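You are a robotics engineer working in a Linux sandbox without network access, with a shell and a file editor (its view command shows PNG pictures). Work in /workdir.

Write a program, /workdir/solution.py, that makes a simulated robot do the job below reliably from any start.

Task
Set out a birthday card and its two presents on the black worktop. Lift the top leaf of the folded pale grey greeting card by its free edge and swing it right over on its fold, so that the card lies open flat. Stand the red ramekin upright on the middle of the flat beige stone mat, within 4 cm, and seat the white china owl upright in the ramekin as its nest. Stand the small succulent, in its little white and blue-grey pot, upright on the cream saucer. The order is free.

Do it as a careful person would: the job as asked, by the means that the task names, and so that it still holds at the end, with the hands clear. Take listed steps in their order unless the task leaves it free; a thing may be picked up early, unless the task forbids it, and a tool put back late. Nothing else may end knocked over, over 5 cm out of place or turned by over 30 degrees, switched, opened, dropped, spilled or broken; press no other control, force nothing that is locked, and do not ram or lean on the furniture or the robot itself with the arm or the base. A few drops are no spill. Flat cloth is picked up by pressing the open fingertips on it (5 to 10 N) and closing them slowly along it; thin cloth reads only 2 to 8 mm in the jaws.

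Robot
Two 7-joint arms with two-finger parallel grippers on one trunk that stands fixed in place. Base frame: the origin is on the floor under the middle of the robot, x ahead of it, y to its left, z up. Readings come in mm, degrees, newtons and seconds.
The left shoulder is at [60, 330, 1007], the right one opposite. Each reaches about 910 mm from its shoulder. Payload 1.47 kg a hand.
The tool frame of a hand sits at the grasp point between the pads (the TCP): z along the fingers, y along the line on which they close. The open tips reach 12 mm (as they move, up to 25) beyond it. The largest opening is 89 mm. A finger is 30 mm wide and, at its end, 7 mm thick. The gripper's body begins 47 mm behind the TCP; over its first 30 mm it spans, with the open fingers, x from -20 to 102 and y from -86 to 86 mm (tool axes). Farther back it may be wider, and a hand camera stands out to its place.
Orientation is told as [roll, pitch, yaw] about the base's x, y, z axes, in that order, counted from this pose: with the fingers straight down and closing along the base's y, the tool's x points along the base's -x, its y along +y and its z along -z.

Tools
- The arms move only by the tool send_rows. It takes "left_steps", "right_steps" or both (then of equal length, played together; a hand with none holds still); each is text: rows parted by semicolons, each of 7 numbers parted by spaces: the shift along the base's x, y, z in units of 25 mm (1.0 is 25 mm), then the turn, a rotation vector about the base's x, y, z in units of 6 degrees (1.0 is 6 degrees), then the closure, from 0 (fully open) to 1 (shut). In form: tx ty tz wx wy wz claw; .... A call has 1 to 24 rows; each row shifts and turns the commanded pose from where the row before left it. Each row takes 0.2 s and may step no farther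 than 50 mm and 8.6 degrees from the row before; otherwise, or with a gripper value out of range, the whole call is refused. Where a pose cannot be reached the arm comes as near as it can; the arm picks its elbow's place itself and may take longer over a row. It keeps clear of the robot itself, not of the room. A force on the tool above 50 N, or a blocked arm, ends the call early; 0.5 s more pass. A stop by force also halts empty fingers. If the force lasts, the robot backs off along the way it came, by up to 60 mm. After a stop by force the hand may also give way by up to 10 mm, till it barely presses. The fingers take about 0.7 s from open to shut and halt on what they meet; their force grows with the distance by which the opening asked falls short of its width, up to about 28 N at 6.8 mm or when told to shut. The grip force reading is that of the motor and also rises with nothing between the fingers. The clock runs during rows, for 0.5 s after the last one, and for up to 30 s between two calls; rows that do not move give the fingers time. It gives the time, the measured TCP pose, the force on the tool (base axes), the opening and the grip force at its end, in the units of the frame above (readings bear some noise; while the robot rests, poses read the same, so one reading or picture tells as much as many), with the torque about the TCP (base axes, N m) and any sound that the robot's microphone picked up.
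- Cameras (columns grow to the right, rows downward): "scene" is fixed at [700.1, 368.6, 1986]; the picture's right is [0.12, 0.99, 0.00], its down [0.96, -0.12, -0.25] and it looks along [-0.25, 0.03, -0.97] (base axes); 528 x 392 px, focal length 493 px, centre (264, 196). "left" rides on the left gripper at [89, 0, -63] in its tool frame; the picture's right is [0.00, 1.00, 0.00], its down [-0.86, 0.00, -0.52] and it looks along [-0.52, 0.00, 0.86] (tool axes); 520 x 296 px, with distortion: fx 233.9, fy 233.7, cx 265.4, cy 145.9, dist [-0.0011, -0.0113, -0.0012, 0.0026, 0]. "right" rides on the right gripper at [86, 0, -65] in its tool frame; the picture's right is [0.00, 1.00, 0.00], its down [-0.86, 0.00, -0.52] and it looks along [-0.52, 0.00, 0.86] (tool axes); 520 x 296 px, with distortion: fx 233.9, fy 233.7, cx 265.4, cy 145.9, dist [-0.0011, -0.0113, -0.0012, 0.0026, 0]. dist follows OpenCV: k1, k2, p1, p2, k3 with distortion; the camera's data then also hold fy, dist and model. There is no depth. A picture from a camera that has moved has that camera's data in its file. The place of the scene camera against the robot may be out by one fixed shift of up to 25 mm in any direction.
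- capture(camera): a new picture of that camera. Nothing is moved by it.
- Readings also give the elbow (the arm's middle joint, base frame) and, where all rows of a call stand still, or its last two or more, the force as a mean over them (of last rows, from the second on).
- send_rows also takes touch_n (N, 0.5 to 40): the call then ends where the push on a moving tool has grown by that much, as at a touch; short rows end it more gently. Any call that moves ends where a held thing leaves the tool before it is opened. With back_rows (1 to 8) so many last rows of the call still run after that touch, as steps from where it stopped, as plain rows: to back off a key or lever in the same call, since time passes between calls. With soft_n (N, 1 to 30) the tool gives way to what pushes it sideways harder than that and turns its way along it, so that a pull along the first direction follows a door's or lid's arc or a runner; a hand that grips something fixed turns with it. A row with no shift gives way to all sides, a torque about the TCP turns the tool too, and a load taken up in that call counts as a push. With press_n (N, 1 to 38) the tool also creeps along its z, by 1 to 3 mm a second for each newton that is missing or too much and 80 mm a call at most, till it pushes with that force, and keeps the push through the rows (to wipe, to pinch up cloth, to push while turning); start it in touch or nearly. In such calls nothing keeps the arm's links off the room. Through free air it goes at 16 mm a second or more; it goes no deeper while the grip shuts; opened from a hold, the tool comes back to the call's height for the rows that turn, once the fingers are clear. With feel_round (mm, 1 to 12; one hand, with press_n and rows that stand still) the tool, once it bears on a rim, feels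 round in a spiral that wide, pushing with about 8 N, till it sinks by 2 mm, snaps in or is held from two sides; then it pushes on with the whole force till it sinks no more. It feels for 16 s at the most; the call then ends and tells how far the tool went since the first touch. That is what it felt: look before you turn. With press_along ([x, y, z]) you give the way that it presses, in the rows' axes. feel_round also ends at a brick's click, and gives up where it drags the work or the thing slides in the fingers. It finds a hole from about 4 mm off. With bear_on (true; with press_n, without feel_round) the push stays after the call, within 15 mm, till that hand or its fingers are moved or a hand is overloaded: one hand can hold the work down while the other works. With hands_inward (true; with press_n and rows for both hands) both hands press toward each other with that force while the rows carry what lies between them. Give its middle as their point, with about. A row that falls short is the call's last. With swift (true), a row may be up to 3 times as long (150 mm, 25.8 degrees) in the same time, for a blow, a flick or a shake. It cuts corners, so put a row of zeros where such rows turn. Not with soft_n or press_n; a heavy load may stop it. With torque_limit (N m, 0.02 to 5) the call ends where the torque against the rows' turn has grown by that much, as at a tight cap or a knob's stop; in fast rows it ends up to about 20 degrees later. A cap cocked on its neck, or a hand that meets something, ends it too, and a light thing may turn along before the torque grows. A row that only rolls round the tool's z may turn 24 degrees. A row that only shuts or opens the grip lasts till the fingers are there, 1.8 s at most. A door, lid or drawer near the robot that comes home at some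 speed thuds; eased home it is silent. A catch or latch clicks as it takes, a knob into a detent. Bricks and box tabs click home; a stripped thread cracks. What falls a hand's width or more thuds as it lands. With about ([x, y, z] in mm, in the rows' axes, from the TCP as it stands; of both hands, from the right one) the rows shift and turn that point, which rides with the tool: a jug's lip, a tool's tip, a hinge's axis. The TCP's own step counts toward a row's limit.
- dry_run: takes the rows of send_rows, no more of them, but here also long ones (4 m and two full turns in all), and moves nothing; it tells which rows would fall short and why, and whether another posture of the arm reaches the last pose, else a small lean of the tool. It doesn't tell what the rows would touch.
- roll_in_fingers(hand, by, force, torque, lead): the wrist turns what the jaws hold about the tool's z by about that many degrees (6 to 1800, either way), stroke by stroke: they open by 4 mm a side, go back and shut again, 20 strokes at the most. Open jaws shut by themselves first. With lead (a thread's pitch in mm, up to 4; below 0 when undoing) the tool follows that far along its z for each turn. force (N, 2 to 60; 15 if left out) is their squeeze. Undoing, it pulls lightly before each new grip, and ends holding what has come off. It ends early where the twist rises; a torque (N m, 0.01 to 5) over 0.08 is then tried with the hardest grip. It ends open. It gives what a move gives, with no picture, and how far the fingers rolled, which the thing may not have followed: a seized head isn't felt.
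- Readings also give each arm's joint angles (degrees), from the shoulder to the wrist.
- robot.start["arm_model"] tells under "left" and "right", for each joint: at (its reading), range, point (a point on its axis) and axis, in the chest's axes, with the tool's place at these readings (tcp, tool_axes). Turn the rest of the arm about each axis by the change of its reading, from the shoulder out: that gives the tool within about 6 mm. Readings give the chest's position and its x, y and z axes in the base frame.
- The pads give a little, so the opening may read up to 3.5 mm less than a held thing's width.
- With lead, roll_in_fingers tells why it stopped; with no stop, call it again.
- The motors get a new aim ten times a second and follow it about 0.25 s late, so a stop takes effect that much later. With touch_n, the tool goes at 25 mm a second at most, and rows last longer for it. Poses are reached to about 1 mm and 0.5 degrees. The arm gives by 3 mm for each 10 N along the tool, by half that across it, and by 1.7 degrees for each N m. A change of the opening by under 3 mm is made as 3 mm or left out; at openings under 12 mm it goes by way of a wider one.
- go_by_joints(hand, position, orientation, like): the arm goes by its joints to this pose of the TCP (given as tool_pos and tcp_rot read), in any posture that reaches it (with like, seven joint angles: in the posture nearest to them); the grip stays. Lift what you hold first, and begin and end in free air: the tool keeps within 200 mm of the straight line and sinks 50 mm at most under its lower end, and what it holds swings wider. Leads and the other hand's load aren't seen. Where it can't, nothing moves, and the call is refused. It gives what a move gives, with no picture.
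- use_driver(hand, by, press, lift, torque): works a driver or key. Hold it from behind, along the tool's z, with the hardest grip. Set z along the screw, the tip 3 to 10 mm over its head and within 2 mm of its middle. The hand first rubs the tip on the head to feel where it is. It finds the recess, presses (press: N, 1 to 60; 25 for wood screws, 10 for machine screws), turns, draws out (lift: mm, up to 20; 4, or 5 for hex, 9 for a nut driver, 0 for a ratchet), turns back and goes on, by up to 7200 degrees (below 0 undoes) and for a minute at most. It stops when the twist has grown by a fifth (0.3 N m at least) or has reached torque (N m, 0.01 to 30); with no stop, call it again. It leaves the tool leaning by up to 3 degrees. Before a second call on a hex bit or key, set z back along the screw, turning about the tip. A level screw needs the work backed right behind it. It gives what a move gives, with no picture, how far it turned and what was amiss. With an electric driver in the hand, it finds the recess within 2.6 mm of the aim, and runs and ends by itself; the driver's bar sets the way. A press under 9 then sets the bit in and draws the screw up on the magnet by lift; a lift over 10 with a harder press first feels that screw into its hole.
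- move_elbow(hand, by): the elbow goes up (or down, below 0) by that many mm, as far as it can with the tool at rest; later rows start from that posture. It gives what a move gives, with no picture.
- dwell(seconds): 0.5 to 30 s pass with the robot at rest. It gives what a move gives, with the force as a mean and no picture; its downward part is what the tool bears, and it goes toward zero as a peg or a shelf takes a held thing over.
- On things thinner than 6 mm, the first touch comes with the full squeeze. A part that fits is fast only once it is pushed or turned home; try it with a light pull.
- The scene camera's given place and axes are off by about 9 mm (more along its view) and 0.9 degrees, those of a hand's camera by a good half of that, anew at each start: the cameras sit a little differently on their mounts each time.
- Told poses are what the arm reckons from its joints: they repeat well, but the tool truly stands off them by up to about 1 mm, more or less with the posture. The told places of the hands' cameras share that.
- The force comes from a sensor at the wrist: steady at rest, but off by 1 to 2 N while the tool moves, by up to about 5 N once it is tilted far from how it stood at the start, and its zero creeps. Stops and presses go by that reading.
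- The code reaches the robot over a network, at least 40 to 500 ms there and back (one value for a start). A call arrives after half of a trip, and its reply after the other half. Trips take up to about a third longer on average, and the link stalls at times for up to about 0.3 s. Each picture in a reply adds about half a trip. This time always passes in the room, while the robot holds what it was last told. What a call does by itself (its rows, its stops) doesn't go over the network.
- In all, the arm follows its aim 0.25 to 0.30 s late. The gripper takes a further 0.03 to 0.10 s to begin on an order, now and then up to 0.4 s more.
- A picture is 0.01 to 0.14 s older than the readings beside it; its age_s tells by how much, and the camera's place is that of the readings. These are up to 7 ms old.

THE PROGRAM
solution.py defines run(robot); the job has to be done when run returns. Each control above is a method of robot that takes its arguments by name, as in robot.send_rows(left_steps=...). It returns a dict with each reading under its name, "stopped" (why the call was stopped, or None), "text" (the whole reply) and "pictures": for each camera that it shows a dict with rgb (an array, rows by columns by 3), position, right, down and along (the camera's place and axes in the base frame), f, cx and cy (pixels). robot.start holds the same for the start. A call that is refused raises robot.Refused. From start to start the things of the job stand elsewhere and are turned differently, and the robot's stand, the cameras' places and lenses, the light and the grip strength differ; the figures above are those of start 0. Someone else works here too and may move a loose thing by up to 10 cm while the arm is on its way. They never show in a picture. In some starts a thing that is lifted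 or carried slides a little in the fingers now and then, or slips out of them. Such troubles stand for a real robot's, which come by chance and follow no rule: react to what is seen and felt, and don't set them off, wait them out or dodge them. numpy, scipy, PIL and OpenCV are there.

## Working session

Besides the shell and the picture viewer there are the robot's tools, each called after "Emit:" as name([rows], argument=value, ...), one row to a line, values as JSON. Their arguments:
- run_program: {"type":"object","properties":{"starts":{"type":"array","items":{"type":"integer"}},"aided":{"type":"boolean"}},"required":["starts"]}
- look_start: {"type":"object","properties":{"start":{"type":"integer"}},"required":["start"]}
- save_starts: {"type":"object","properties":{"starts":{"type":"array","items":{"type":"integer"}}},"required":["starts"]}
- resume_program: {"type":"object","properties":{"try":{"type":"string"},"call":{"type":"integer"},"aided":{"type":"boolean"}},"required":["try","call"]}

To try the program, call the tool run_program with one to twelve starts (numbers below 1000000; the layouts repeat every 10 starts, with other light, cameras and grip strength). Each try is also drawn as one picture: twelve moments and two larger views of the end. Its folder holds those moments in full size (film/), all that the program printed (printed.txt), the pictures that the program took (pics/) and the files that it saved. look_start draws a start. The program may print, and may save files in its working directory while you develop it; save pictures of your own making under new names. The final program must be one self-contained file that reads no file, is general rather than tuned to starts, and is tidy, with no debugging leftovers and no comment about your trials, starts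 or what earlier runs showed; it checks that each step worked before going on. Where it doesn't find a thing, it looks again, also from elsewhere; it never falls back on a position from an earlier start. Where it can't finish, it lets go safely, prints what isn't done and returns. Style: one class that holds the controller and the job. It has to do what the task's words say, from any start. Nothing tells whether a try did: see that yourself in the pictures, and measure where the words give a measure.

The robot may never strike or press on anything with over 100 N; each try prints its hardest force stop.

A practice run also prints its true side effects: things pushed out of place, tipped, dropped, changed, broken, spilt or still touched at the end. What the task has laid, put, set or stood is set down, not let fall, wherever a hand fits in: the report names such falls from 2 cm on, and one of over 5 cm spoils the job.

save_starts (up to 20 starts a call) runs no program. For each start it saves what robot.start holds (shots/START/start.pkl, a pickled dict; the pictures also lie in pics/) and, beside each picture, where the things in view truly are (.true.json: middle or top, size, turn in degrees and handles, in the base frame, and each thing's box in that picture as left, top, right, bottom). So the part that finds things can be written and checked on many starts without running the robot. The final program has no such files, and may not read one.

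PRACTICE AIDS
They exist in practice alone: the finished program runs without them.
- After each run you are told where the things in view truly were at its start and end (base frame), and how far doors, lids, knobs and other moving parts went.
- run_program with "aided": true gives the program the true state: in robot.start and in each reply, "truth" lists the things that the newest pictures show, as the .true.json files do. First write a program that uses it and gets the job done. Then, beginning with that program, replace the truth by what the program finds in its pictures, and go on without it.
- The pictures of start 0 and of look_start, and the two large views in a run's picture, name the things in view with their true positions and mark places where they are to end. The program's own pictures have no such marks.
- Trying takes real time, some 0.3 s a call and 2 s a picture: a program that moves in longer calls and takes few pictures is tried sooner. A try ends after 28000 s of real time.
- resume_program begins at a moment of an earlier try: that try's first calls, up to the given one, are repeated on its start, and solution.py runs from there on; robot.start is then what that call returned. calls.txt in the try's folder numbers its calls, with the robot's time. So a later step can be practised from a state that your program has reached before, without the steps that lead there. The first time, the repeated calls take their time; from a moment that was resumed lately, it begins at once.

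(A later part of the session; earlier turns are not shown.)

Emit:
run_program(starts=[152,153,154,150,155,156], aided=true)

```text
start 152: the program ran to its end; ended at 297 s after 164 calls; force stops 0; side effects: none; picture: runs/034_start152/film.png
truly, at the start (base frame, mm): greeting card back leaf middle [400.0, 145.0, 951.0], turned to 31.9 degrees (shut 0.0, open 180.0); ramekin middle [476.0, 407.0, 933.0], turned -150.0 degrees; stone plant mat middle [552.0, 748.0, 914.0], turned 148.0 degrees; white china owl middle [613.0, 456.0, 958.0], turned -79.0 degrees; ramekin top [476.0, 407.0, 918.0], turned -150.0 degrees; small succulent middle [636.0, 343.0, 956.0], turned -139.0 degrees; saucer top [649.0, 63.0, 916.0], turned 18.0 degrees; greeting card middle [400.0, 157.0, 910.0], turned 0.0 degrees; saucer middle [649.0, 63.0, 920.0], turned 18.0 degrees; front left hob knob middle [360.0, -255.0, 862.0], turned to 0.0 degrees (shut 0.0, open -270.0); two-tone candle jar middle [777.0, 511.0, 965.0], turned -90.0 degrees
truly, at the end (base frame, mm): greeting card back leaf middle [400.0, 145.0, 951.0], turned to 31.9 degrees (shut 0.0, open 180.0); ramekin middle [550.0, 746.0, 941.0], turned -133.0 degrees; stone plant mat middle [552.0, 748.0, 914.0], turned 148.0 degrees; white china owl middle [550.0, 746.0, 974.0], turned -65.0 degrees; small succulent middle [621.0, 249.0, 956.0], turned -137.0 degrees; saucer top [649.0, 63.0, 916.0], turned 18.0 degrees; scone middle [688.0, -368.0, 985.0]; greeting card middle [400.0, 157.0, 910.0], turned 0.0 degrees; scone middle [729.0, -396.0, 1024.0]; rear left hob knob middle [360.0, -325.0, 862.0], turned to 0.0 degrees (shut 0.0, open -270.0); scone middle [743.0, -433.0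, 1064.0]; rear right hob knob middle [360.0, -395.0, 862.0], turned to 0.0 degrees (shut 0.0, open -270.0); front left hob knob middle [360.0, -255.0, 862.0], turned to 0.0 degrees (shut 0.0, open -270.0); front right hob knob middle [360.0, -465.0, 862.0], turned to 0.0 degrees (shut 0.0, open -270.0); scone middle [728.0, -436.0, 985.0]; grey butter dish cover middle [765.0, -258.0, 1010.0], turned -88.0 degrees
truly, parts that move: greeting card back leaf turns from 0 (shut) to 180 (open) degrees: 31.9 at the start, 31.9 to 31.9 on the way, 31.9 at the end; front left hob knob turns from 0 (shut) to -270 (open) degrees: 0 at the start, 0 to 0 on the way, 0 at the end; rear left hob knob turns from 0 (shut) to -270 (open) degrees: 0 at the start, 0 to 0 on the way, 0 at the end; rear right hob knob turns from 0 (shut) to -270 (open) degrees: 0 at the start, 0 to 0 on the way, 0 at the end; front right hob knob turns from 0 (shut) to -270 (open) degrees: 0 at the start, 0 to 0 on the way, 0 at the end; left unit top drawer slides from 0 (shut) to 420 (open) mm: 0 at the start, 0 to 0 on the way, 0 at the end
Trouble: the fingers touched something on their way round the owl
Trouble: the fingers touched something on their way round the owl
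All done.

start 153: the program ran to its end; ended at 314 s after 164 calls; force stops 0; side effects: none; picture: runs/034_start153/film.png
truly, at the start (base frame, mm): greeting card back leaf middle [350.0, 145.0, 951.0], turned to 31.9 degrees (shut 0.0, open 180.0); ramekin middle [326.0, 316.0, 933.0], turned 58.0 degrees; stone plant mat middle [464.0, 651.0, 914.0], turned 103.0 degrees; white china owl middle [631.0, 456.0, 958.0], turned -5.0 degrees; ramekin top [326.0, 316.0, 918.0], turned 58.0 degrees; small succulent middle [522.0, 316.0, 956.0], turned -113.0 degrees; saucer top [627.0, -34.0, 916.0], turned -95.0 degrees; scone middle [638.0, -368.0, 985.0]; scone middle [679.0, -396.0, 1024.0]; scone middle [693.0, -433.0, 1064.0]; scone middle [678.0, -436.0, 985.0]; grey butter dish cover middle [715.0, -258.0, 1010.0], turned -88.0 degrees; scone middle [718.0, -370.0, 985.0]; thin serving board middle [716.0, -368.0, 959.0], turned -89.0 degrees; grey butter dish middle [715.0, -258.0, 974.0], turned -88.0 degrees; scone middle [704.0, -474.0, 1024.0]
truly, at the end (base frame, mm): greeting card back leaf middle [350.0, 145.0, 951.0], turned to 31.9 degrees (shut 0.0, open 180.0); ramekin middle [462.0, 649.0, 941.0], turned 85.0 degrees; stone plant mat middle [464.0, 651.0, 914.0], turned 103.0 degrees; white china owl middle [462.0, 650.0, 974.0], turned 47.0 degrees; small succulent middle [522.0, 316.0, 956.0], turned -113.0 degrees; saucer top [627.0, -34.0, 916.0], turned -95.0 degrees; scone middle [638.0, -368.0, 985.0]; scone middle [679.0, -396.0, 1024.0]; scone middle [693.0, -433.0, 1064.0]; scone middle [678.0, -436.0, 985.0]; grey butter dish cover middle [715.0, -258.0, 1010.0], turned -88.0 degrees; scone middle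 [704.0, -474.0, 1024.0]; greeting card middle [350.0, 157.0, 910.0], turned 0.0 degrees; scone middle [718.0, -370.0, 985.0]; rear left hob knob middle [310.0, -325.0, 862.0], turned to 0.0 degrees (shut 0.0, open -270.0); grey butter dish middle [715.0, -258.0, 974.0], turned -88.0 degrees
truly, parts that move: greeting card back leaf turns from 0 (shut) to 180 (open) degrees: 31.9 at the start, 31.9 to 31.9 on the way, 31.9 at the end; rear left hob knob turns from 0 (shut) to -270 (open) degrees: 0 at the start, 0 to 0 on the way, 0 at the end; left unit top drawer slides from 0 (shut) to 420 (open) mm: 0 at the start, 0 to 0 on the way, 0 at the end; star lamp button slides from 0 (shut) to 4 (open) mm: -0 at the start, -0 to -0 on the way, -0 at the end
Trouble: the fingers touched something on their way round the owl
Trouble: the fingers touched something on their way round the owl
All done.

start 154: the program ran to its end; ended at 218 s after 118 calls; force stops 0; side effects: none; picture: runs/034_start154/film.png
truly, at the start (base frame, mm): greeting card back leaf middle [400.0, 195.0, 951.0], turned to 31.9 degrees (shut 0.0, open 180.0); ramekin middle [454.0, 468.0, 933.0], turned 129.0 degrees; stone plant mat middle [570.0, 798.0, 914.0], turned 15.0 degrees; white china owl middle [644.0, 514.0, 958.0], turned 93.0 degrees; ramekin top [454.0, 468.0, 918.0], turned 129.0 degrees; small succulent middle [537.0, 212.0, 956.0], turned -53.0 degrees; saucer top [525.0, 13.0, 916.0], turned -11.0 degrees; saucer middle [525.0, 13.0, 920.0], turned -11.0 degrees; greeting card middle [400.0, 207.0, 910.0], turned 0.0 degrees; front left hob knob middle [360.0, -205.0, 862.0], turned to 0.0 degrees (shut 0.0, open -270.0); rear left hob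 knob middle [360.0, -275.0, 862.0], turned to 0.0 degrees (shut 0.0, open -270.0)
truly, at the end (base frame, mm): greeting card back leaf middle [400.0, 195.0, 951.0], turned to 31.9 degrees (shut 0.0, open 180.0); ramekin middle [571.0, 796.0, 941.0], turned 128.0 degrees; stone plant mat middle [570.0, 798.0, 914.0], turned 15.0 degrees; white china owl middle [573.0, 793.0, 974.0], turned 98.0 degrees; small succulent middle [537.0, 212.0, 956.0], turned -53.0 degrees; saucer top [525.0, 13.0, 916.0], turned -11.0 degrees; greeting card middle [400.0, 207.0, 910.0], turned 0.0 degrees; scone middle [688.0, -318.0, 985.0]; scone middle [743.0, -383.0, 1064.0]; scone middle [729.0, -346.0, 1024.0]; rear right hob knob middle [360.0, -345.0, 862.0], turned to 0.0 degrees (shut 0.0, open -270.0); rear left hob knob middle [360.0, -275.0, 862.0], turned to 0.0 degrees (shut 0.0, open -270.0); front right hob knob middle [360.0, -415.0, 862.0], turned to 0.0 degrees (shut 0.0, open -270.0); scone middle [728.0, -386.0, 985.0]; front left hob knob middle [360.0, -205.0, 862.0], turned to 0.0 degrees (shut 0.0, open -270.0); scone middle [754.0, -424.0, 1024.0]
truly, parts that move: greeting card back leaf turns from 0 (shut) to 180 (open) degrees: 31.9 at the start, 31.9 to 31.9 on the way, 31.9 at the end; front left hob knob turns from 0 (shut) to -270 (open) degrees: 0 at the start, 0 to 0 on the way, 0 at the end; rear left hob knob turns from 0 (shut) to -270 (open) degrees: 0 at the start, 0 to 0 on the way, 0 at the end; rear right hob knob turns from 0 (shut) to -270 (open) degrees: 0 at the start, 0 to 0 on the way, 0 at the end; front right hob knob turns from 0 (shut) to -270 (open) degrees: 0 at the start, 0 to 0 on the way, 0 at the end
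All done.

start 150: the program ran to its end; ended at 235 s after 138 calls; force stops 0; side effects: none; picture: runs/034_start150/film.png
truly, at the start (base frame, mm): greeting card back leaf middle [400.0, 195.0, 951.0], turned to 31.9 degrees (shut 0.0, open 180.0); ramekin middle [405.0, 435.0, 933.0], turned 44.0 degrees; stone plant mat middle [540.0, 748.0, 914.0], turned 1.0 degrees; white china owl middle [672.0, 416.0, 958.0], turned -82.0 degrees; ramekin top [405.0, 435.0, 918.0], turned 44.0 degrees; small succulent middle [560.0, 390.0, 956.0], turned -124.0 degrees; saucer top [682.0, 184.0, 916.0], turned 166.0 degrees; greeting card middle [400.0, 207.0, 910.0], turned 0.0 degrees; front left hob knob middle [360.0, -205.0, 862.0], turned to 0.0 degrees (shut 0.0, open -270.0); saucer middle [682.0, 184.0, 920.0], turned 166.0 degrees; rear left hob knob middle [360.0, -275.0, 862.0], turned to 0.0 degrees (shut 0.0, open -270.0); left unit top drawer middle [555.0, 242.0, 764.0], slid to 0.0 (shut 0.0, open 420.0)
truly, at the end (base frame, mm): greeting card back leaf middle [400.0, 195.0, 951.0], turned to 31.9 degrees (shut 0.0, open 180.0); ramekin middle [539.0, 744.0, 941.0], turned 54.0 degrees; stone plant mat middle [540.0, 748.0, 914.0], turned 1.0 degrees; white china owl middle [538.0, 750.0, 974.0], turned 31.0 degrees; ramekin top [539.0, 744.0, 926.0], turned 54.0 degrees; small succulent middle [560.0, 390.0, 956.0], turned -124.0 degrees; saucer top [682.0, 184.0, 916.0], turned 166.0 degrees; greeting card middle [400.0, 207.0, 910.0], turned 0.0 degrees; scone middle [688.0, -318.0, 985.0]; scone middle [743.0, -383.0, 1064.0]; scone middle [729.0, -346.0, 1024.0]; rear right hob knob middle [360.0, -345.0, 862.0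], turned to 0.0 degrees (shut 0.0, open -270.0); rear left hob knob middle [360.0, -275.0, 862.0], turned to 0.0 degrees (shut 0.0, open -270.0); front right hob knob middle [360.0, -415.0, 862.0], turned to 0.0 degrees (shut 0.0, open -270.0); scone middle [728.0, -386.0, 985.0]; front left hob knob middle [360.0, -205.0, 862.0], turned to 0.0 degrees (shut 0.0, open -270.0)
truly, parts that move: greeting card back leaf turns from 0 (shut) to 180 (open) degrees: 31.9 at the start, 31.9 to 31.9 on the way, 31.9 at the end; front left hob knob turns from 0 (shut) to -270 (open) degrees: 0 at the start, 0 to 0 on the way, 0 at the end; rear left hob knob turns from 0 (shut) to -270 (open) degrees: 0 at the start, 0 to 0 on the way, 0 at the end; left unit top drawer slides from 0 (shut) to 420 (open) mm: 0 at the start, 0 to 0 on the way, 0 at the end; rear right hob knob turns from 0 (shut) to -270 (open) degrees: 0 at the start, 0 to 0 on the way, 0 at the end; front right hob knob turns from 0 (shut) to -270 (open) degrees: 0 at the start, 0 to 0 on the way, 0 at the end; top left oven knob turns from 0 (shut) to 270 (open) degrees: 0 at the start, 0 to 0 on the way, 0 at the end; star lamp button slides from 0 (shut) to 4 (open) mm: -0 at the start, -0 to -0 on the way, -0 at the end
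Trouble: the owl is no longer where it was
All done.

start 155: the program ran to its end; ended at 682 s after 353 calls; force stops 2, the hardest at 50 N; side effects: small succulent tipped; picture: runs/034_start155/film.png
truly, at the start (base frame, mm): greeting card back leaf middle [400.0, 245.0, 951.0], turned to 31.9 degrees (shut 0.0, open 180.0); ramekin middle [426.0, 489.0, 933.0], turned -63.0 degrees; stone plant mat middle [341.0, 723.0, 914.0], turned 77.0 degrees; white china owl middle [616.0, 523.0, 958.0], turned -104.0 degrees; ramekin top [426.0, 489.0, 918.0], turned -63.0 degrees; small succulent middle [669.0, 416.0, 956.0], turned -179.0 degrees; saucer top [657.0, 211.0, 916.0], turned -172.0 degrees; greeting card middle [400.0, 257.0, 910.0], turned 0.0 degrees; front left hob knob middle [360.0, -155.0, 862.0], turned to 0.0 degrees (shut 0.0, open -270.0); rear left hob knob middle [360.0, -225.0, 862.0], turned to 0.0 degrees (shut 0.0, open -270.0); rear right hob knob middle [360.0, -295.0, 862.0], turned to 0.0 degrees (shut 0.0, open -270.0)
truly, at the end (base frame, mm): greeting card back leaf middle [400.0, 245.0, 951.0], turned to 31.9 degrees (shut 0.0, open 180.0); ramekin middle [426.0, 489.0, 933.0], turned -63.0 degrees; stone plant mat middle [341.0, 723.0, 914.0], turned 77.0 degrees; white china owl middle [616.0, 523.0, 958.0], turned -104.0 degrees; ramekin top [426.0, 489.0, 918.0], turned -63.0 degrees; small succulent middle [606.0, 361.0, 949.0], turned 124.0 degrees; saucer top [657.0, 211.0, 916.0], turned -172.0 degrees; greeting card middle [400.0, 257.0, 910.0], turned 0.0 degrees; scone middle [743.0, -333.0, 1064.0]; scone middle [688.0, -268.0, 985.0]; scone middle [729.0, -296.0, 1024.0];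 front right hob knob middle [360.0, -365.0, 862.0], turned to 0.0 degrees (shut 0.0, open -270.0); rear right hob knob middle [360.0, -295.0, 862.0], turned to 0.0 degrees (shut 0.0, open -270.0); scone middle [728.0, -336.0, 985.0]; rear left hob knob middle [360.0, -225.0, 862.0], turned to 0.0 degrees (shut 0.0, open -270.0); scone middle [754.0, -374.0, 1024.0]
truly, parts that move: greeting card back leaf turns from 0 (shut) to 180 (open) degrees: 31.9 at the start, 31.9 to 31.9 on the way, 31.9 at the end; front left hob knob turns from 0 (shut) to -270 (open) degrees: 0 at the start, 0 to 0 on the way, 0 at the end; rear left hob knob turns from 0 (shut) to -270 (open) degrees: 0 at the start, 0 to 0 on the way, 0 at the end; rear right hob knob turns from 0 (shut) to -270 (open) degrees: 0 at the start, 0 to 0 on the way, 0 at the end; front right hob knob turns from 0 (shut) to -270 (open) degrees: 0 at the start, 0 to 0 on the way, 0 at the end; top left oven knob turns from 0 (shut) to 270 (open) degrees: 0 at the start, 0 to 0 on the way, 0 at the end; bottom left oven knob turns from 0 (shut) to 270 (open) degrees: 0 at the start, 0 to 0 on the way, 0 at the end; left unit top drawer slides from 0 (shut) to 420 (open) mm: 0 at the start, 0 to 0 on the way, 0 at the end
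Trouble: the succulent is no longer where it was
Trouble: the succulent is no longer where it was
Trouble: stopped in row 9 (left hand): the force on the tool passed its limit at 50 N (the readings are from after the stop); the commanded pose is now the mea
Trouble: the succulent is no longer where it was
Trouble: the succulent is no longer where it was
Trouble: the succulent is no longer where it was
Trouble: the fingers touched something on their way round the succulent
Trouble: stopped in row 9 (left hand): the force on the tool passed its limit at 50 N (the readings are from after the stop); the commanded pose is now the mea
Trouble: the succulent is no longer where it was
Trouble: the succulent is no longer where it was
Not done: the succulent on the saucer

start 156: the program ran to its end; ended at 180 s after 90 calls; force stops 0; side effects: none; picture: runs/034_start156/film.png
truly, at the start (base frame, mm): greeting card back leaf middle [450.0, 195.0, 951.0], turned to 31.9 degrees (shut 0.0, open 180.0); ramekin middle [433.0, 464.0, 933.0], turned -164.0 degrees; stone plant mat middle [342.0, 651.0, 914.0], turned -159.0 degrees; white china owl middle [558.0, 452.0, 958.0], turned 159.0 degrees; ramekin top [433.0, 464.0, 918.0], turned -164.0 degrees; small succulent middle [704.0, 395.0, 956.0], turned 90.0 degrees; saucer top [661.0, 237.0, 916.0], turned 34.0 degrees; greeting card middle [450.0, 207.0, 910.0], turned 0.0 degrees; front left hob knob middle [410.0, -205.0, 862.0], turned to 0.0 degrees (shut 0.0, open -270.0); rear left hob knob middle [410.0, -275.0, 862.0], turned to 0.0 degrees (shut 0.0, open -270.0)
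truly, at the end (base frame, mm): greeting card back leaf middle [450.0, 195.0, 951.0], turned to 31.9 degrees (shut 0.0, open 180.0); ramekin middle [433.0, 464.0, 933.0], turned -164.0 degrees; stone plant mat middle [342.0, 651.0, 914.0], turned -159.0 degrees; white china owl middle [558.0, 452.0, 958.0], turned 159.0 degrees; ramekin top [433.0, 464.0, 918.0], turned -164.0 degrees; small succulent middle [660.0, 237.0, 963.0], turned 93.0 degrees; greeting card middle [450.0, 207.0, 910.0], turned 0.0 degrees; rear right hob knob middle [410.0, -345.0, 862.0], turned to 0.0 degrees (shut 0.0, open -270.0); rear left hob knob middle [410.0, -275.0, 862.0], turned to 0.0 degrees (shut 0.0, open -270.0); front right hob knob middle [410.0, -415.0, 862.0], turned to 0.0 degrees (shut 0.0, open -270.0); front left hob knob middle [410.0, -205.0, 862.0], turned to 0.0 degrees (shut 0.0, open -270.0); scone middle [738.0, -318.0, 985.0]; saucer middle [661.0, 237.0, 920.0], turned 34.0 degrees; top left oven knob middle [410.0, -505.0, 862.0], turned to 0.0 degrees (shut 0.0, open 270.0); scone middle [779.0, -346.0, 1024.0]; scone middle [793.0, -383.0, 1064.0]
truly, parts that move: greeting card back leaf turns from 0 (shut) to 180 (open) degrees: 31.9 at the start, 31.9 to 31.9 on the way, 31.9 at the end; front left hob knob turns from 0 (shut) to -270 (open) degrees: 0 at the start, 0 to 0 on the way, 0 at the end; rear left hob knob turns from 0 (shut) to -270 (open) degrees: 0 at the start, 0 to 0 on the way, 0 at the end; rear right hob knob turns from 0 (shut) to -270 (open) degrees: 0 at the start, 0 to 0 on the way, 0 at the end; front right hob knob turns from 0 (shut) to -270 (open) degrees: 0 at the start, 0 to 0 on the way, 0 at the end; top left oven knob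 turns from 0 (shut) to 270 (open) degrees: 0 at the start, 0 to 0 on the way, 0 at the end; bottom left oven knob turns from 0 (shut) to 270 (open) degrees: 0 at the start, 0 to 0 on the way, 0 at the end; left unit top drawer slides from 0 (shut) to 420 (open) mm: 0 at the start, 0 to 0 on the way, 0 at the end
All done.
```

```bash
cd /workdir; grep "MOVED\|Trouble\|^grasp\|lower\|plant\|stop \|righting\|posture\|BIG" runs/034_start155/dbg.txt | cut -c1-165 | head -44; for s in 152 153 150 156; do echo == $s;  grep "MOVED\|Trouble\|^grasp\|plant\|stop " runs/034_start$s/dbg.txt | grep -v "grasp ramekin" | cut -c1-130 | awk '/stop/ {l=$0; next} /touched/ {print l} {print}' | head -9; done
```

```text
    cand ramekin [([432.0, 488.0], 0.59), ([711.0, 413.0], 0.14), ([338.0, 824.0], 0.14)] err [ 6.1 -0.5  0. ] !! BIG
#17 t=78.4 view<inspect<find<plant [ 589.9  421.1 1139.3] j3 13.3
#18 t=89.6 confirm<pick<plant<overview [ 639.2  395.8 1065.1] j3 -0.8
#19 t=95.0 confirm<grasp<pick<plant [668.1 417.4 965.5] j3 -1.6
    stop stopped in row 4 (left hand): the force  [699.5, 535.9, 1079.9] [0.9, 0.3, -3.3] [-0.01, 0.12, 0.02]
    stop stopped in row 5 (left hand): the force  [700.0, 536.3, 1065.0] [0.8, 0.4, -2.8] [-0.06, 0.1, 0.01]
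    lower succulent 98.8 err [0.  0.6 0.3] F [0.8, 0.4, -2.8] w 77.6 tilt 0
!! MOVED succulent [700.0, 536.0, 1055.0] -162.0 -> [659.0, 380.0, 949.0] 46.0 t 106.1 tcp [699.8, 536.3, 1064.1]
!! MOVED succulent [659.0, 380.0, 949.0] 46.0 -> [597.0, 317.0, 949.0] -134.0 t 108.6 tcp [530.6, 536.1, 1064.8]
!! Trouble: PLANTED succulent 50 [714.6 536.  910. ]
    spot succulent no 0.04 0.12 err [103.  219.6   7.5] !! BIG  0.3s
    spot succulent seen 0.5 0.51 err [150.8 290.6   7.5] !! BIG !! JUMP 0.1s
    spot succulent seen 0.58 0.58 err [144.8 309.4   7.5] !! BIG !! JUMP 0.0s
    spot succulent seen 0.56 0.58 err [147.  297.7   7.5] !! BIG  0.0s
grasp succulent (30, 0, 1) [ 0.2 53.4 -2.4] [  3.6 173.1 -36.3]
    spot succulent seen 0.52 0.55 err [142.7 296.    7.5] !! BIG  0.1s
    stop stopped in row 22 (left hand): the force [738.0, 612.6, 968.9] [0.7, 0.1, -0.1] [0.0, 0.07, -0.04]
    spot succulent no 0.05 0.07 err [142.7 296.    7.5] !! BIG  0.1s
!! Trouble: the succulent is no longer where it was
    spot succulent seen 0.21 0.25 err [142.7 296.    7.5] !! BIG  0.4s
    spot succulent seen 0.57 0.58 err [148.1 297.    7.5] !! BIG  0.0s
grasp succulent (40, 0, 1) [ 34.1  31.1 -32.5] [  3.6 209.1 -36.3]
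!! Trouble: the succulent is no longer where it was
    spot succulent seen 0.21 0.27 err [148.1 297.    7.5] !! BIG  0.4s
    cand succulent [([612.0, 305.0], 0.42), ([802.0, 508.0], 0.36), ([745.0, 602.0], 0.33), ([797.0, 620.0], 0.26)] err [ 15.5 -12.    7.5] !! BIG
    posture succulent [598.9 315.9 910.  -44.1  90. ] 0.65 true {'name': 'small succulent', 'centre': [597.0, 317.0, 949.0], 'size': [78.0, 78.0, 93.0], 'yaw': -134.
    spot succulent seen 0.65 0.65 err [ 1.8 -1.1  7.5] !! BIG  0.0s
righting succulent [598.8 315.9 910.  -44.3  90. ] [([606.0, 309.0, 952.0], [0.0, 0.0, -44.0]), ([591.0, 361.0, 952.0], [0.0, 0.0, -146.0])] [0, 0, 0, 0, 0, 0, 0, 0,
    spot succulent seen 0.68 0.68 err [ 1.  -0.1  7.5] !! BIG  0.0s
    spot succulent seen 0.28 0.54 err [ 1.  -0.1  7.5] !! BIG  0.2s
    stop stopped in row 10 (left hand): the force [590.6, 361.2, 952.2] [0.7, -0.3, -1.8] [-0.01, 0.14, 0.0]
    lower succulent 0.2 err [-2.4 -1.7  7.7] !! BIG F [0.7, -0.3, -1.8] w 77.6 tilt 90
    spot succulent no 0.05 0.08 err [-7.4  5.3  7.5] !! BIG  0.1s
    spot succulent no 0.02 0.11 err [-7.4  5.3  7.5] !! BIG  0.1s
    spot succulent no 0.06 0.08 err [-7.4  5.3  7.5] !! BIG  0.1s
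    cand succulent [([607.0, 360.0], 0.34), ([746.0, 601.0], 0.33), ([803.0, 508.0], 0.32), ([796.0, 619.0], 0.26)] err [ 0.9 -1.   7.5] !! BIG
    spot succulent no -0.02 0.12 err [ 0.9 -1.   7.5] !! BIG  0.1s
    spot succulent no -0.02 0.13 err [ 0.9 -1.   7.5] !! BIG  0.1s
    spot succulent no 0.0 0.08 err [ 0.9 -1.   7.5] !! BIG  0.1s
    spot succulent seen 0.56 0.57 err [140.8 252.6   7.5] !! BIG !! JUMP 0.1s
grasp succulent (30, 0, -1) [23.4 33.1 62.4] [  1.4 173.5  13.7]
    stop stopped in row 9 (left hand): the force  [688.1, 553.3, 1074.3] [0.3, 0.0, 0.2] [0.0, 0.07, 0.01]
!! Trouble: stopped in row 9 (left hand): the force on the tool passed its limit at 50 N (the readings are from after the stop); the commanded pose is now the measur
    spot succulent seen 0.25 0.31 err [140.8 252.6   7.5] !! BIG  0.3s
== 152
#17 t=73.7 view<inspect<find<plant [ 589.   456.9 1140.8] j3 -2.1
#18 t=85.3 confirm<pick<plant<overview [ 592.8  424.6 1076.8] j3 2.5
#19 t=91.4 confirm<grasp<pick<plant [612.7 454.7 976.3] j3 0.6
!! MOVED succulent [636.0, 343.0, 956.0] -139.0 -> [634.0, 333.0, 957.0] -139.0 t 103.8 tcp [683.4, 427.8, 1069.7]
!! MOVED succulent [634.0, 333.0, 957.0] -139.0 -> [621.0, 249.0, 956.0] -137.0 t 105.4 tcp [529.3, 428.5, 1070.0]
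!! Trouble: PLANTED owl 42 [709.5 451.  910. ]
grasp owl (20, 0, 1) [  1.5  85.  -14.6] [23.1 83.3  0.3]
    stop stopped in row 21 (left hand): the force [706.2, 450.6, 986.6] [0.3, -0.6, 0.8] [0.05, 0.13, 0.02]
!! Trouble: the fingers touched something on their way round the owl
== 153
#17 t=79.1 view<inspect<find<plant [ 590.   458.6 1140. ] j3 23.4
#18 t=91.4 confirm<pick<plant<overview [ 600.   433.4 1075.2] j3 1.5
#19 t=97.1 confirm<grasp<pick<plant [631.  456.5 977.1] j3 0.1
!! Trouble: PLANTED owl 60 [681.5 434.5 910. ]
grasp owl (20, 0, 1) [  1.6 117.4 -15.5] [ 23.2 191.4  -1.4]
    stop stopped in row 16 (left hand): the force [664.5, 435.2, 1012.8] [-0.8, -0.9, -0.7] [-0.1, 0.01, -0.02]
!! Trouble: the fingers touched something on their way round the owl
grasp owl (10, 0, 1) [ 31.2  31.7 -65.5] [ 20.3 146.7  -1.4]
    stop stopped in row 14 (left hand): the force [674.5, 442.4, 1033.1] [-0.8, -0.3, 1.4] [0.0, -0.07, 0.0]
== 150
#17 t=71.1 view<inspect<find<plant [ 589.2  419.5 1141.8] j3 11.0
#18 t=82.3 confirm<pick<plant<overview [ 650.7  385.6 1075.2] j3 -0.5
#19 t=87.7 confirm<grasp<pick<plant [671.  417.1 978. ] j3 -1.8
!! Trouble: PLANTED owl 62 [733.6 481.8 910. ]
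grasp owl (20, 0, 1) [  1.3  80.1 -12.5] [23.2 90.9  0.8]
!! MOVED owl [712.0, 475.0, 958.0] -73.0 -> [625.0, 445.0, 958.0] -72.0 t 170.6 tcp [712.9, 472.3, 976.6]
!! Trouble: the owl is no longer where it was
grasp owl (10, 0, 1) [  15.5   31.2 -108.6] [20.3 49.   0.8]
== 156
#17 t=80.3 view<inspect<find<plant [ 589.7  397.9 1138.9] j3 8.5
#18 t=92.0 confirm<pick<plant<overview [ 673.3  374.3 1065.7] j3 -1.7
#19 t=97.8 confirm<grasp<pick<plant [703.8 394.5 964.4] j3 -2.2
!! Trouble: PLANTED succulent 55 [769.9 480.2 910. ]
grasp succulent (20, 0, 1) [  1.3  43.3 -12.9] [  3.4 135.9 -34. ]
```

View /workdir/runs/034_start155/film.png

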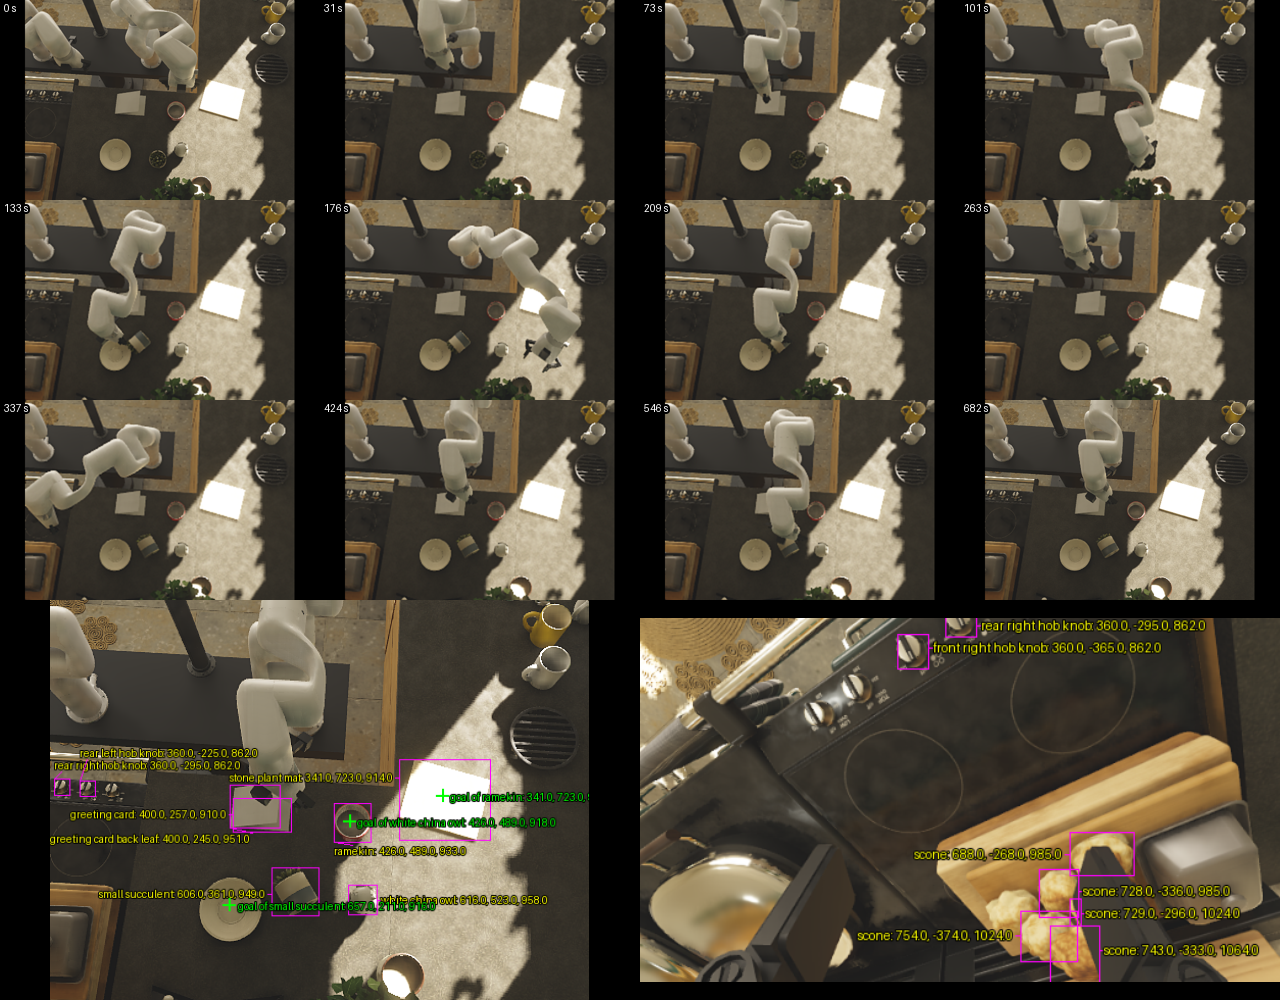

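```bash
cd /workdir; ls; wc -l dev/main.py; sed -n 1,330p dev/main.py
```

```text
dev
pics
runs
shots
solution.py
start0
tools
view
1006 dev/main.py
"""Sets out a birthday card and its two presents on the worktop.

Things are found by matching their outlines in the pictures of the left hand's camera.
The left hand carries the presents, low over the worktop, and sets them down by touch.
It also raises the card's top leaf and holds the lower one while the right hand swings it over.

Lengths are in mm and angles in degrees. A hand's pose is (point, rotation matrix); a thing's
place is (x, y, z, heading, angle), taken under its middle or, for the card, on its fold. The angle
is that of the card's top leaf, or the tilt of a present: 0, or 90 if it has fallen on its side.
"""
import itertools
from types import SimpleNamespace

import cv2
import numpy as np
from scipy.optimize import least_squares
from scipy.sparse import coo_matrix
from scipy.sparse.csgraph import dijkstra
from scipy.spatial.transform import Rotation

TABLE = 910.0
SHOULDER = {"left": np.array([60.0, 330.0, 1007.0]), "right": np.array([60.0, -330.0, 1007.0])}
CAMERA = np.array([89.0, 0.0, -63.0])
UP = np.array([0.0, 0.0, 1.0])
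DOWN = np.diag([-1.0, 1.0, -1.0])
WIDE = 89.0
LEAF, SPINE = 147.0, 105.0
PALE, RED, BLUE = range(3)
LOW = 23.0  # height at which a load is carried
ROAM = 590.0  # the empty hand goes no farther out than this except to grasp: tall things line the wall
TRIES = 10
TALL = "owl", "succulent"
GOALS = {"ramekin": "the ramekin on the mat", "owl": "the owl in the ramekin",
         "succulent": "the succulent on the saucer", "card": "the card open flat"}

# sure: outline score that proves the thing; seat: height of the floor that it offers, out to `room`;
# grip, aside: where the fingers take it; widths: what they then read; off: how far off its base it may end.
THINGS = {
    "ramekin": SimpleNamespace(sure=0.36, radius=45, top=46, seat=8, room=25, base="mat", off=22,
                               grip=40, aside=39.5, opening=42, widths=(3, 16)),
    "owl": SimpleNamespace(sure=0.43, radius=31, top=96, base="ramekin", off=24,
                           grip=67, aside=0, opening=WIDE, widths=(46, 68)),
    "succulent": SimpleNamespace(sure=0.46, radius=39, top=93, base="saucer", off=13,
                                 grip=56, aside=0, opening=WIDE, widths=(70, 83)),
    "saucer": SimpleNamespace(sure=0.42, radius=75, top=20, seat=6, room=45),
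    "mat": SimpleNamespace(sure=0.56, radius=128, top=8, seat=8, room=105),
    "card": SimpleNamespace(sure=0.50),
}


def turn(axes, degrees):
    return Rotation.from_euler(axes, degrees, degrees=True).as_matrix()


def attitude(yaw, lean, roll=0.0):
    """Fingers down, then leaning ahead (which lowers the camera) and to the left, all turned by yaw."""
    return turn("yxz", [-lean, roll, yaw]) @ DOWN


def sweep(first, last, count):
    """Poses from one (x, y, z, yaw, lean, roll) to another, however far the hand turns between them."""
    return [(stage[:3], attitude(*stage[3:])) for stage in np.linspace(first, last, count)]


def bearing(point):
    """Direction of a point from the left shoulder."""
    x, y = point[:2] - SHOULDER["left"][:2]
    return np.degrees(np.arctan2(y, x))


def apart(a, b):
    return np.linalg.norm(a[..., :2] - b[..., :2], axis=-1)


def ranked(scored_places):
    return sorted(scored_places, key=lambda pair: -pair[1])


def slack(hand, point, rot):
    """How much reach the arm has to spare at a pose."""
    wrist = point - 247 * rot[:, 2] - SHOULDER[hand]
    return 649 - np.hypot(wrist @ rot[:, 2], np.linalg.norm(wrist @ rot[:, :2]) - 76)


class Job:
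    """The controller and the job. A step that goes wrong raises RuntimeError and is tried again."""

    def __init__(self, robot):
        self.robot = robot
        self.now = robot.start
        self.opening = {"left": WIDE, "right": WIDE}
        self.wind = {"left": 1, "right": 1}
        self.mount = np.zeros(6)
        self.at = {}
        self.home = {}
        self.load = None
        self.seated = set()
        self.misses = []

    # Moving

    def pose(self, hand):
        return np.array(self.now[hand + "_tool_pos"]), turn("xyz", self.now[hand + "_tcp_rot"]) @ DOWN

    def width(self, hand):
        return self.now[hand + "_grip_width"]

    def rows(self, hand, poses, step, swing):
        """Rows that lead a hand through poses, each at most step long and turning by at most swing."""
        point, rot = self.pose(hand)
        rows = []
        for goal, aim in poses:
            shift, spin = goal - point, Rotation.from_matrix(aim @ rot.T).as_rotvec(degrees=True)
            count = int(np.ceil(max(np.linalg.norm(shift) / step, np.linalg.norm(spin) / swing, 1e-3)))
            row = [*shift / count / 25, *spin / count / 6, 1 - self.opening[hand] / WIDE]
            rows += [" ".join(f"{value:.4f}" for value in row)] * count
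            point, rot = goal, aim
        return rows

    def follow(self, hand, poses, step=40, miss=8, **options):
        """Leads a hand through poses; tells whether a touch that was asked for ended the move."""
        rows = self.rows(hand, poses, step, 8)
        for first in range(0, len(rows), 24):
            self.now = self.robot.send_rows(**{hand + "_steps": ";".join(rows[first:first + 24])}, **options)
            if self.now["stopped"]:
                if "as much as was asked" in self.now["stopped"]:
                    return True
                raise RuntimeError(self.now["stopped"])
        if np.linalg.norm(self.pose(hand)[0] - poses[-1][0]) > miss:
            raise RuntimeError(f"the {hand} hand fell short")
        return False

    def shift(self, hand, by, **options):
        point, rot = self.pose(hand)
        return self.follow(hand, [(point + by, rot)], **options)

    def grip(self, hand, opening):
        self.opening[hand] = opening
        self.shift(hand, 0)
        return self.width(hand)

    def rise(self, hand):
        """Draws a hand back along its fingers and up, clear of all that stands on the worktop."""
        point, rot = self.pose(hand)
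        height = TABLE + 160 - point[2]
        if height > 15:
            back = point - rot[:, 2] * min(height / max(-rot[2, 2], 0.1), 40 + 80 * (rot[2, 2] < -0.85))
            self.follow(hand, [(back, rot), (np.array([*back[:2], TABLE + 160]), rot)], step=20, miss=40)

    def rest(self, hand, heading=0, wind=1):
        """Takes a hand to a high place near its shoulder, with the elbow back in the arm's plane.

        The wrist's stop lies in the arm's direction: wind (1 or -1) tells on which side of it the hand is to work.
        """
        self.rise(hand)
        beyond = self.pose(hand)[0][0] - (ROAM - 60)
        if beyond > 10:
            self.shift(hand, [-beyond, 0, 0], miss=np.inf)
        side = 1 if hand == "left" else -1
        point = SHOULDER[hand] + turn("z", heading) @ np.array([380, 0, 190.0])
        self.now = self.robot.go_by_joints(hand=hand, position=point.tolist(), orientation=[0, 0, heading - 30 * wind],
                                           like=[-side * heading, -15, 0, 96, 0, 99, side * wind * 150])
        self.wind[hand] = wind

    def travel(self, point, rot, opening=WIDE, wind=1):
        """Takes the empty left hand to a pose above the things."""
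        self.rise("left")
        if abs(self.now["left_joint angles"][2]) > 35 or wind != self.wind["left"]:
            self.rest("left", bearing(point), wind)
        self.opening["left"] = opening
        self.follow("left", [(point, rot)], miss=np.inf)

    # Outlines: edge points, their directions (the stronger side on the left), which show, and their colour layer

    @staticmethod
    def round_outline(name, fallen, away, height):
        """Outline of a round thing that stands at the origin, for eyes at (away, 0, height)."""
        zero = np.zeros_like(away)
        parts = []

        def arc(radius, z, middle, half, count, layer, sign=1):
            a = middle + half * np.linspace(-1, 1, 2 * count + 1)[1::2] + zero
            points = np.stack([radius * np.cos(a), radius * np.sin(a), z + 0 * a], -1)
            parts.append((points, sign * np.cross(UP, points), (half > 0) + 0 * a, layer))

        def wall(low, high, count, layer):
            (r0, z0), (r1, z1) = low, high
            graze = np.arccos(((r0 + (r1 - r0) / (z1 - z0) * (height - z0)) / away).clip(-1, 1))
            t = np.linspace(0, 1, 2 * count + 1)[1::2] + zero
            for side in (-1, 1):
                out = np.stack([np.cos(graze) + 0 * t, side * np.sin(graze) + 0 * t, 0 * t], -1)
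                along = (r1 - r0) * out + (z1 - z0) * UP
                parts.append((r0 * out + z0 * UP + t[..., None] * along, side * along, (graze > 0.5) + 0 * t, layer))
            return graze

        def ball(z, radius, other_z, other_radius):
            ray, other = (np.stack([-away, zero, level - height], -1) for level in (z, other_z))
            distance = np.linalg.norm(ray, axis=-1, keepdims=True).clip(radius + 5)
            across = np.array([0, 1.0, 0])
            up = np.cross(across, ray / distance)
            a = np.linspace(0, 2 * np.pi, 28, endpoint=False)[:, None]
            rim = radius / np.sqrt(1 - (radius / distance) ** 2) * (np.cos(a) * across + np.sin(a) * up)
            passes = np.linalg.norm(np.cross(ray + rim, other), axis=-1) / np.linalg.norm(ray + rim, axis=-1)
            parts.append((rim + z * UP, np.cos(a) * up - np.sin(a) * across, passes > other_radius, PALE))

        if name == "ramekin":
            arc(42.8, 2, 0, wall((42.8, 2), (45.5, 42), 3, RED), 10, RED)
            arc(42.4, 47, 0, np.pi / 2, 12, RED, -1)
            arc(40, 47, 0, np.pi / 2, 10, PALE, -1)
            arc(42.4, 47, np.pi, np.pi / 2, 8, PALE)
        elif name == "succulent":
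            graze = wall((39, 35.5), (39, 71), 5, PALE)
            arc(39, 1, 0, graze, 6, BLUE)
            arc(39, 35.5, 0, graze, 12, PALE)
            arc(*((39, 71) if fallen else (33.5, 71)), 0, 1.5, 8, PALE, -1)
        elif name == "saucer":
            arc(75, 20, 0, np.pi, 40, PALE)
        elif fallen:
            graze = wall((21, 0), (30, 16), 2, PALE)
            wall((30, 16), (31.5, 33), 2, PALE)
            wall((31.5, 33), (25, 57), 3, PALE)
            arc(21, 0, 0, graze * (height > 0), 7, PALE)
            arc(21, 0, np.pi, (np.pi - graze) * (height <= 0), 7, PALE, -1)
            ball(68, 28.5, 35, 31.5)
        else:
            ball(67, 30.5, 27, 31.5)
            ball(27, 31.5, 67, 30.5)
        points, directions, shown, layers = zip(*parts)
        layers = np.repeat(layers, [part.shape[1] for part in shown])
        return np.hstack(points), np.hstack(directions), np.hstack(shown), layers

    @staticmethod
    def rectangle(x, near, far, z, count):
        corners = np.array([(x, near, z), (x, far, z), (-x, far, z), (-x, near, z)], float)
        sides = np.roll(corners, -1, 0) - corners
        t = np.linspace(0, 1, 2 * count + 1)[1::2, None]
        return (corners[:, None] + t * sides[:, None]).reshape(-1, 3), np.repeat(sides, count, 0)

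    def card_outline(self, eyes, angles):
        """Outline of the card with its fold along x; an edge that lies against the other leaf doesn't show."""
        edge, along = self.rectangle(SPINE / 2, 0, LEAF, 0, 8)
        leaves = [turn("x", 0 * angles[:, None]), turn("x", angles[:, None])]
        parts = []
        for own, other in (leaves, leaves[::-1]):
            points = edge[:24] @ own.transpose(0, 2, 1)
            source, target = eyes[:, None] @ other, points @ other
            hit = source + (target - source) * source[..., 2:] / (source - target + 1e-6)[..., 2:]
            facing = np.sign((eyes * own[..., 2]).sum(1))[:, None, None]
            clear = (np.abs(hit[..., :2] - [0, LEAF / 2]) > [SPINE / 2, LEAF / 2]).any(-1)
            parts.append((points, facing * along[:24] @ own.transpose(0, 2, 1), clear))
        parts.append((edge[24:] + 0 * facing, along[24:] + 0 * facing, np.repeat(facing[..., 0] > 0, 8, 1)))
        return *map(np.hstack, zip(*parts)), PALE

    def outline(self, name, places, eye):
        origins, frames = places[:, :3], turn("z", places[:, 3:4])
        fallen = name != "card" and places[0, 4] > 0
        if fallen:
            frames = frames @ turn("y", 90)
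            origins = origins + THINGS[name].radius * UP - THINGS[name].top / 2 * frames[..., 2]
        eyes = ((eye - origins)[:, None] @ frames)[:, 0]
        if name == "mat":
            points, directions, shown, layers = *self.rectangle(99, -81.5, 81.5, 8, 10), 1.0, PALE
        elif name == "card":
            points, directions, shown, layers = self.card_outline(eyes, places[:, 4])
        else:
            frames = frames @ turn("z", np.degrees(np.arctan2(eyes[:, 1:2], eyes[:, :1])))
            away = np.hypot(eyes[:, :1], eyes[:, 1:2]) + 1e-3
            points, directions, shown, layers = self.round_outline(name, fallen, away, eyes[:, 2:])
        back = frames.transpose(0, 2, 1)
        return origins[:, None] + points @ back, directions @ back, shown, layers

    # Seeing

    @staticmethod
    def camera(picture, mount):
        """Place and axes of a camera that sits off its told pose by mount: a shift and a turn."""
        axes = np.array([picture[key] for key in ("right", "down", "along")], float)
        return picture["position"] + mount[:3] @ axes, Rotation.from_rotvec(mount[3:], degrees=True).as_matrix() @ axes

    @staticmethod
    def project(view, points):
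        local = (points - view.eye) @ view.axes.T
        rays = local[..., :2] / local[..., 2:].clip(1)
        return rays * view.lens.diagonal()[:2] + view.lens[:2, 2], rays

    def hide(self, view, points):
        """Leaves the part of a view that these points span out of all further matching."""
        hull = cv2.convexHull(self.project(view, points)[0].clip(-2000, 2000).astype(np.int32))
        for layer in np.split(view.edges, 3):
            cv2.fillConvexPoly(layer, hull, (0, 0, 0, 0))

    def look(self):
        """Takes a picture with the left hand and works out its edges, evened out for light and shade.

        Each pixel of a colour layer holds the slope, whether it is in view, and whether it is bright on both sides.
        """
        picture = self.robot.capture(camera="left")["pictures"]["left"]
        fx, fy = picture["f"], picture.get("fy", picture["f"])
        lens = np.array([[fx, 0, picture["cx"]], [0, fy, picture["cy"]], [0, 0, 1]])
        rows, columns = picture["rgb"].shape[:2]
        maps = cv2.initUndistortRectifyMap(lens, np.array(picture.get("dist", np.zeros(5))), None, lens,
                                           (columns, rows), cv2.CV_32FC1)
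        rgb = cv2.remap(picture["rgb"].astype(np.float32), *maps, cv2.INTER_LINEAR, borderMode=cv2.BORDER_REPLICATE)
        eye, axes = self.camera(picture, self.mount)
        blur = max(1.3, 380 / max(eye[2] - TABLE, 110))
        inside = np.pad(np.ones((rows - 6, columns - 6, 1), np.float32), ((3, 3), (3, 3), (0, 0)))
        layers = []
        for layer in (rgb.min(2), 3 * (rgb[..., 0] - rgb[..., 1]), 2 * (rgb[..., 2] - rgb[..., 0])):
            slope = np.dstack(np.gradient(cv2.GaussianBlur(layer, (0, 0), blur))[::-1])
            steepest = cv2.dilate(np.linalg.norm(slope, axis=2), np.ones((2 * round(2.3 * blur) + 1,) * 2))
            layers.append(np.dstack([slope / (steepest[..., None] + 1.7 / blur), inside, 0 * inside]) * inside)
        redness = cv2.dilate(cv2.blur(rgb @ [1, -2, 1], (2, 2)), np.ones((9, 9)))
        layers[RED][..., :2] *= (redness[..., None] / 10).clip(0, 1)
        pale = cv2.GaussianBlur(rgb.min(2), (0, 0), blur)
        darker_side = cv2.erode(pale, np.ones((2 * round(1.5 * blur) + 1,) * 2))
        layers[PALE][..., 3] = ((darker_side / (np.percentile(pale, 20) + 5) - 1.3) / 0.6).clip(0, 1)
        view = SimpleNamespace(picture=picture, lens=lens, eye=eye, axes=axes, rows=rows, columns=columns,
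                               edges=np.vstack(layers).astype(np.float32))
        point, rot = self.pose("left")
        half = self.width("left") / 2
        tip = 26 - half ** 2 / 160
        profile = (-1, tip), (10, tip), (-1, -50), (42, -50)
        for side in (-1, 1):
            finger = [(x, side * (half + y), z) for x in (-17, 17) for y, z in profile]
            self.hide(view, point + np.array(finger) @ rot.T)
        return view

    def match(self, name, places, views, lenient=False):
        """Scores each place, up to 1, by how well the thing's outline there fits the edges in the views.
```

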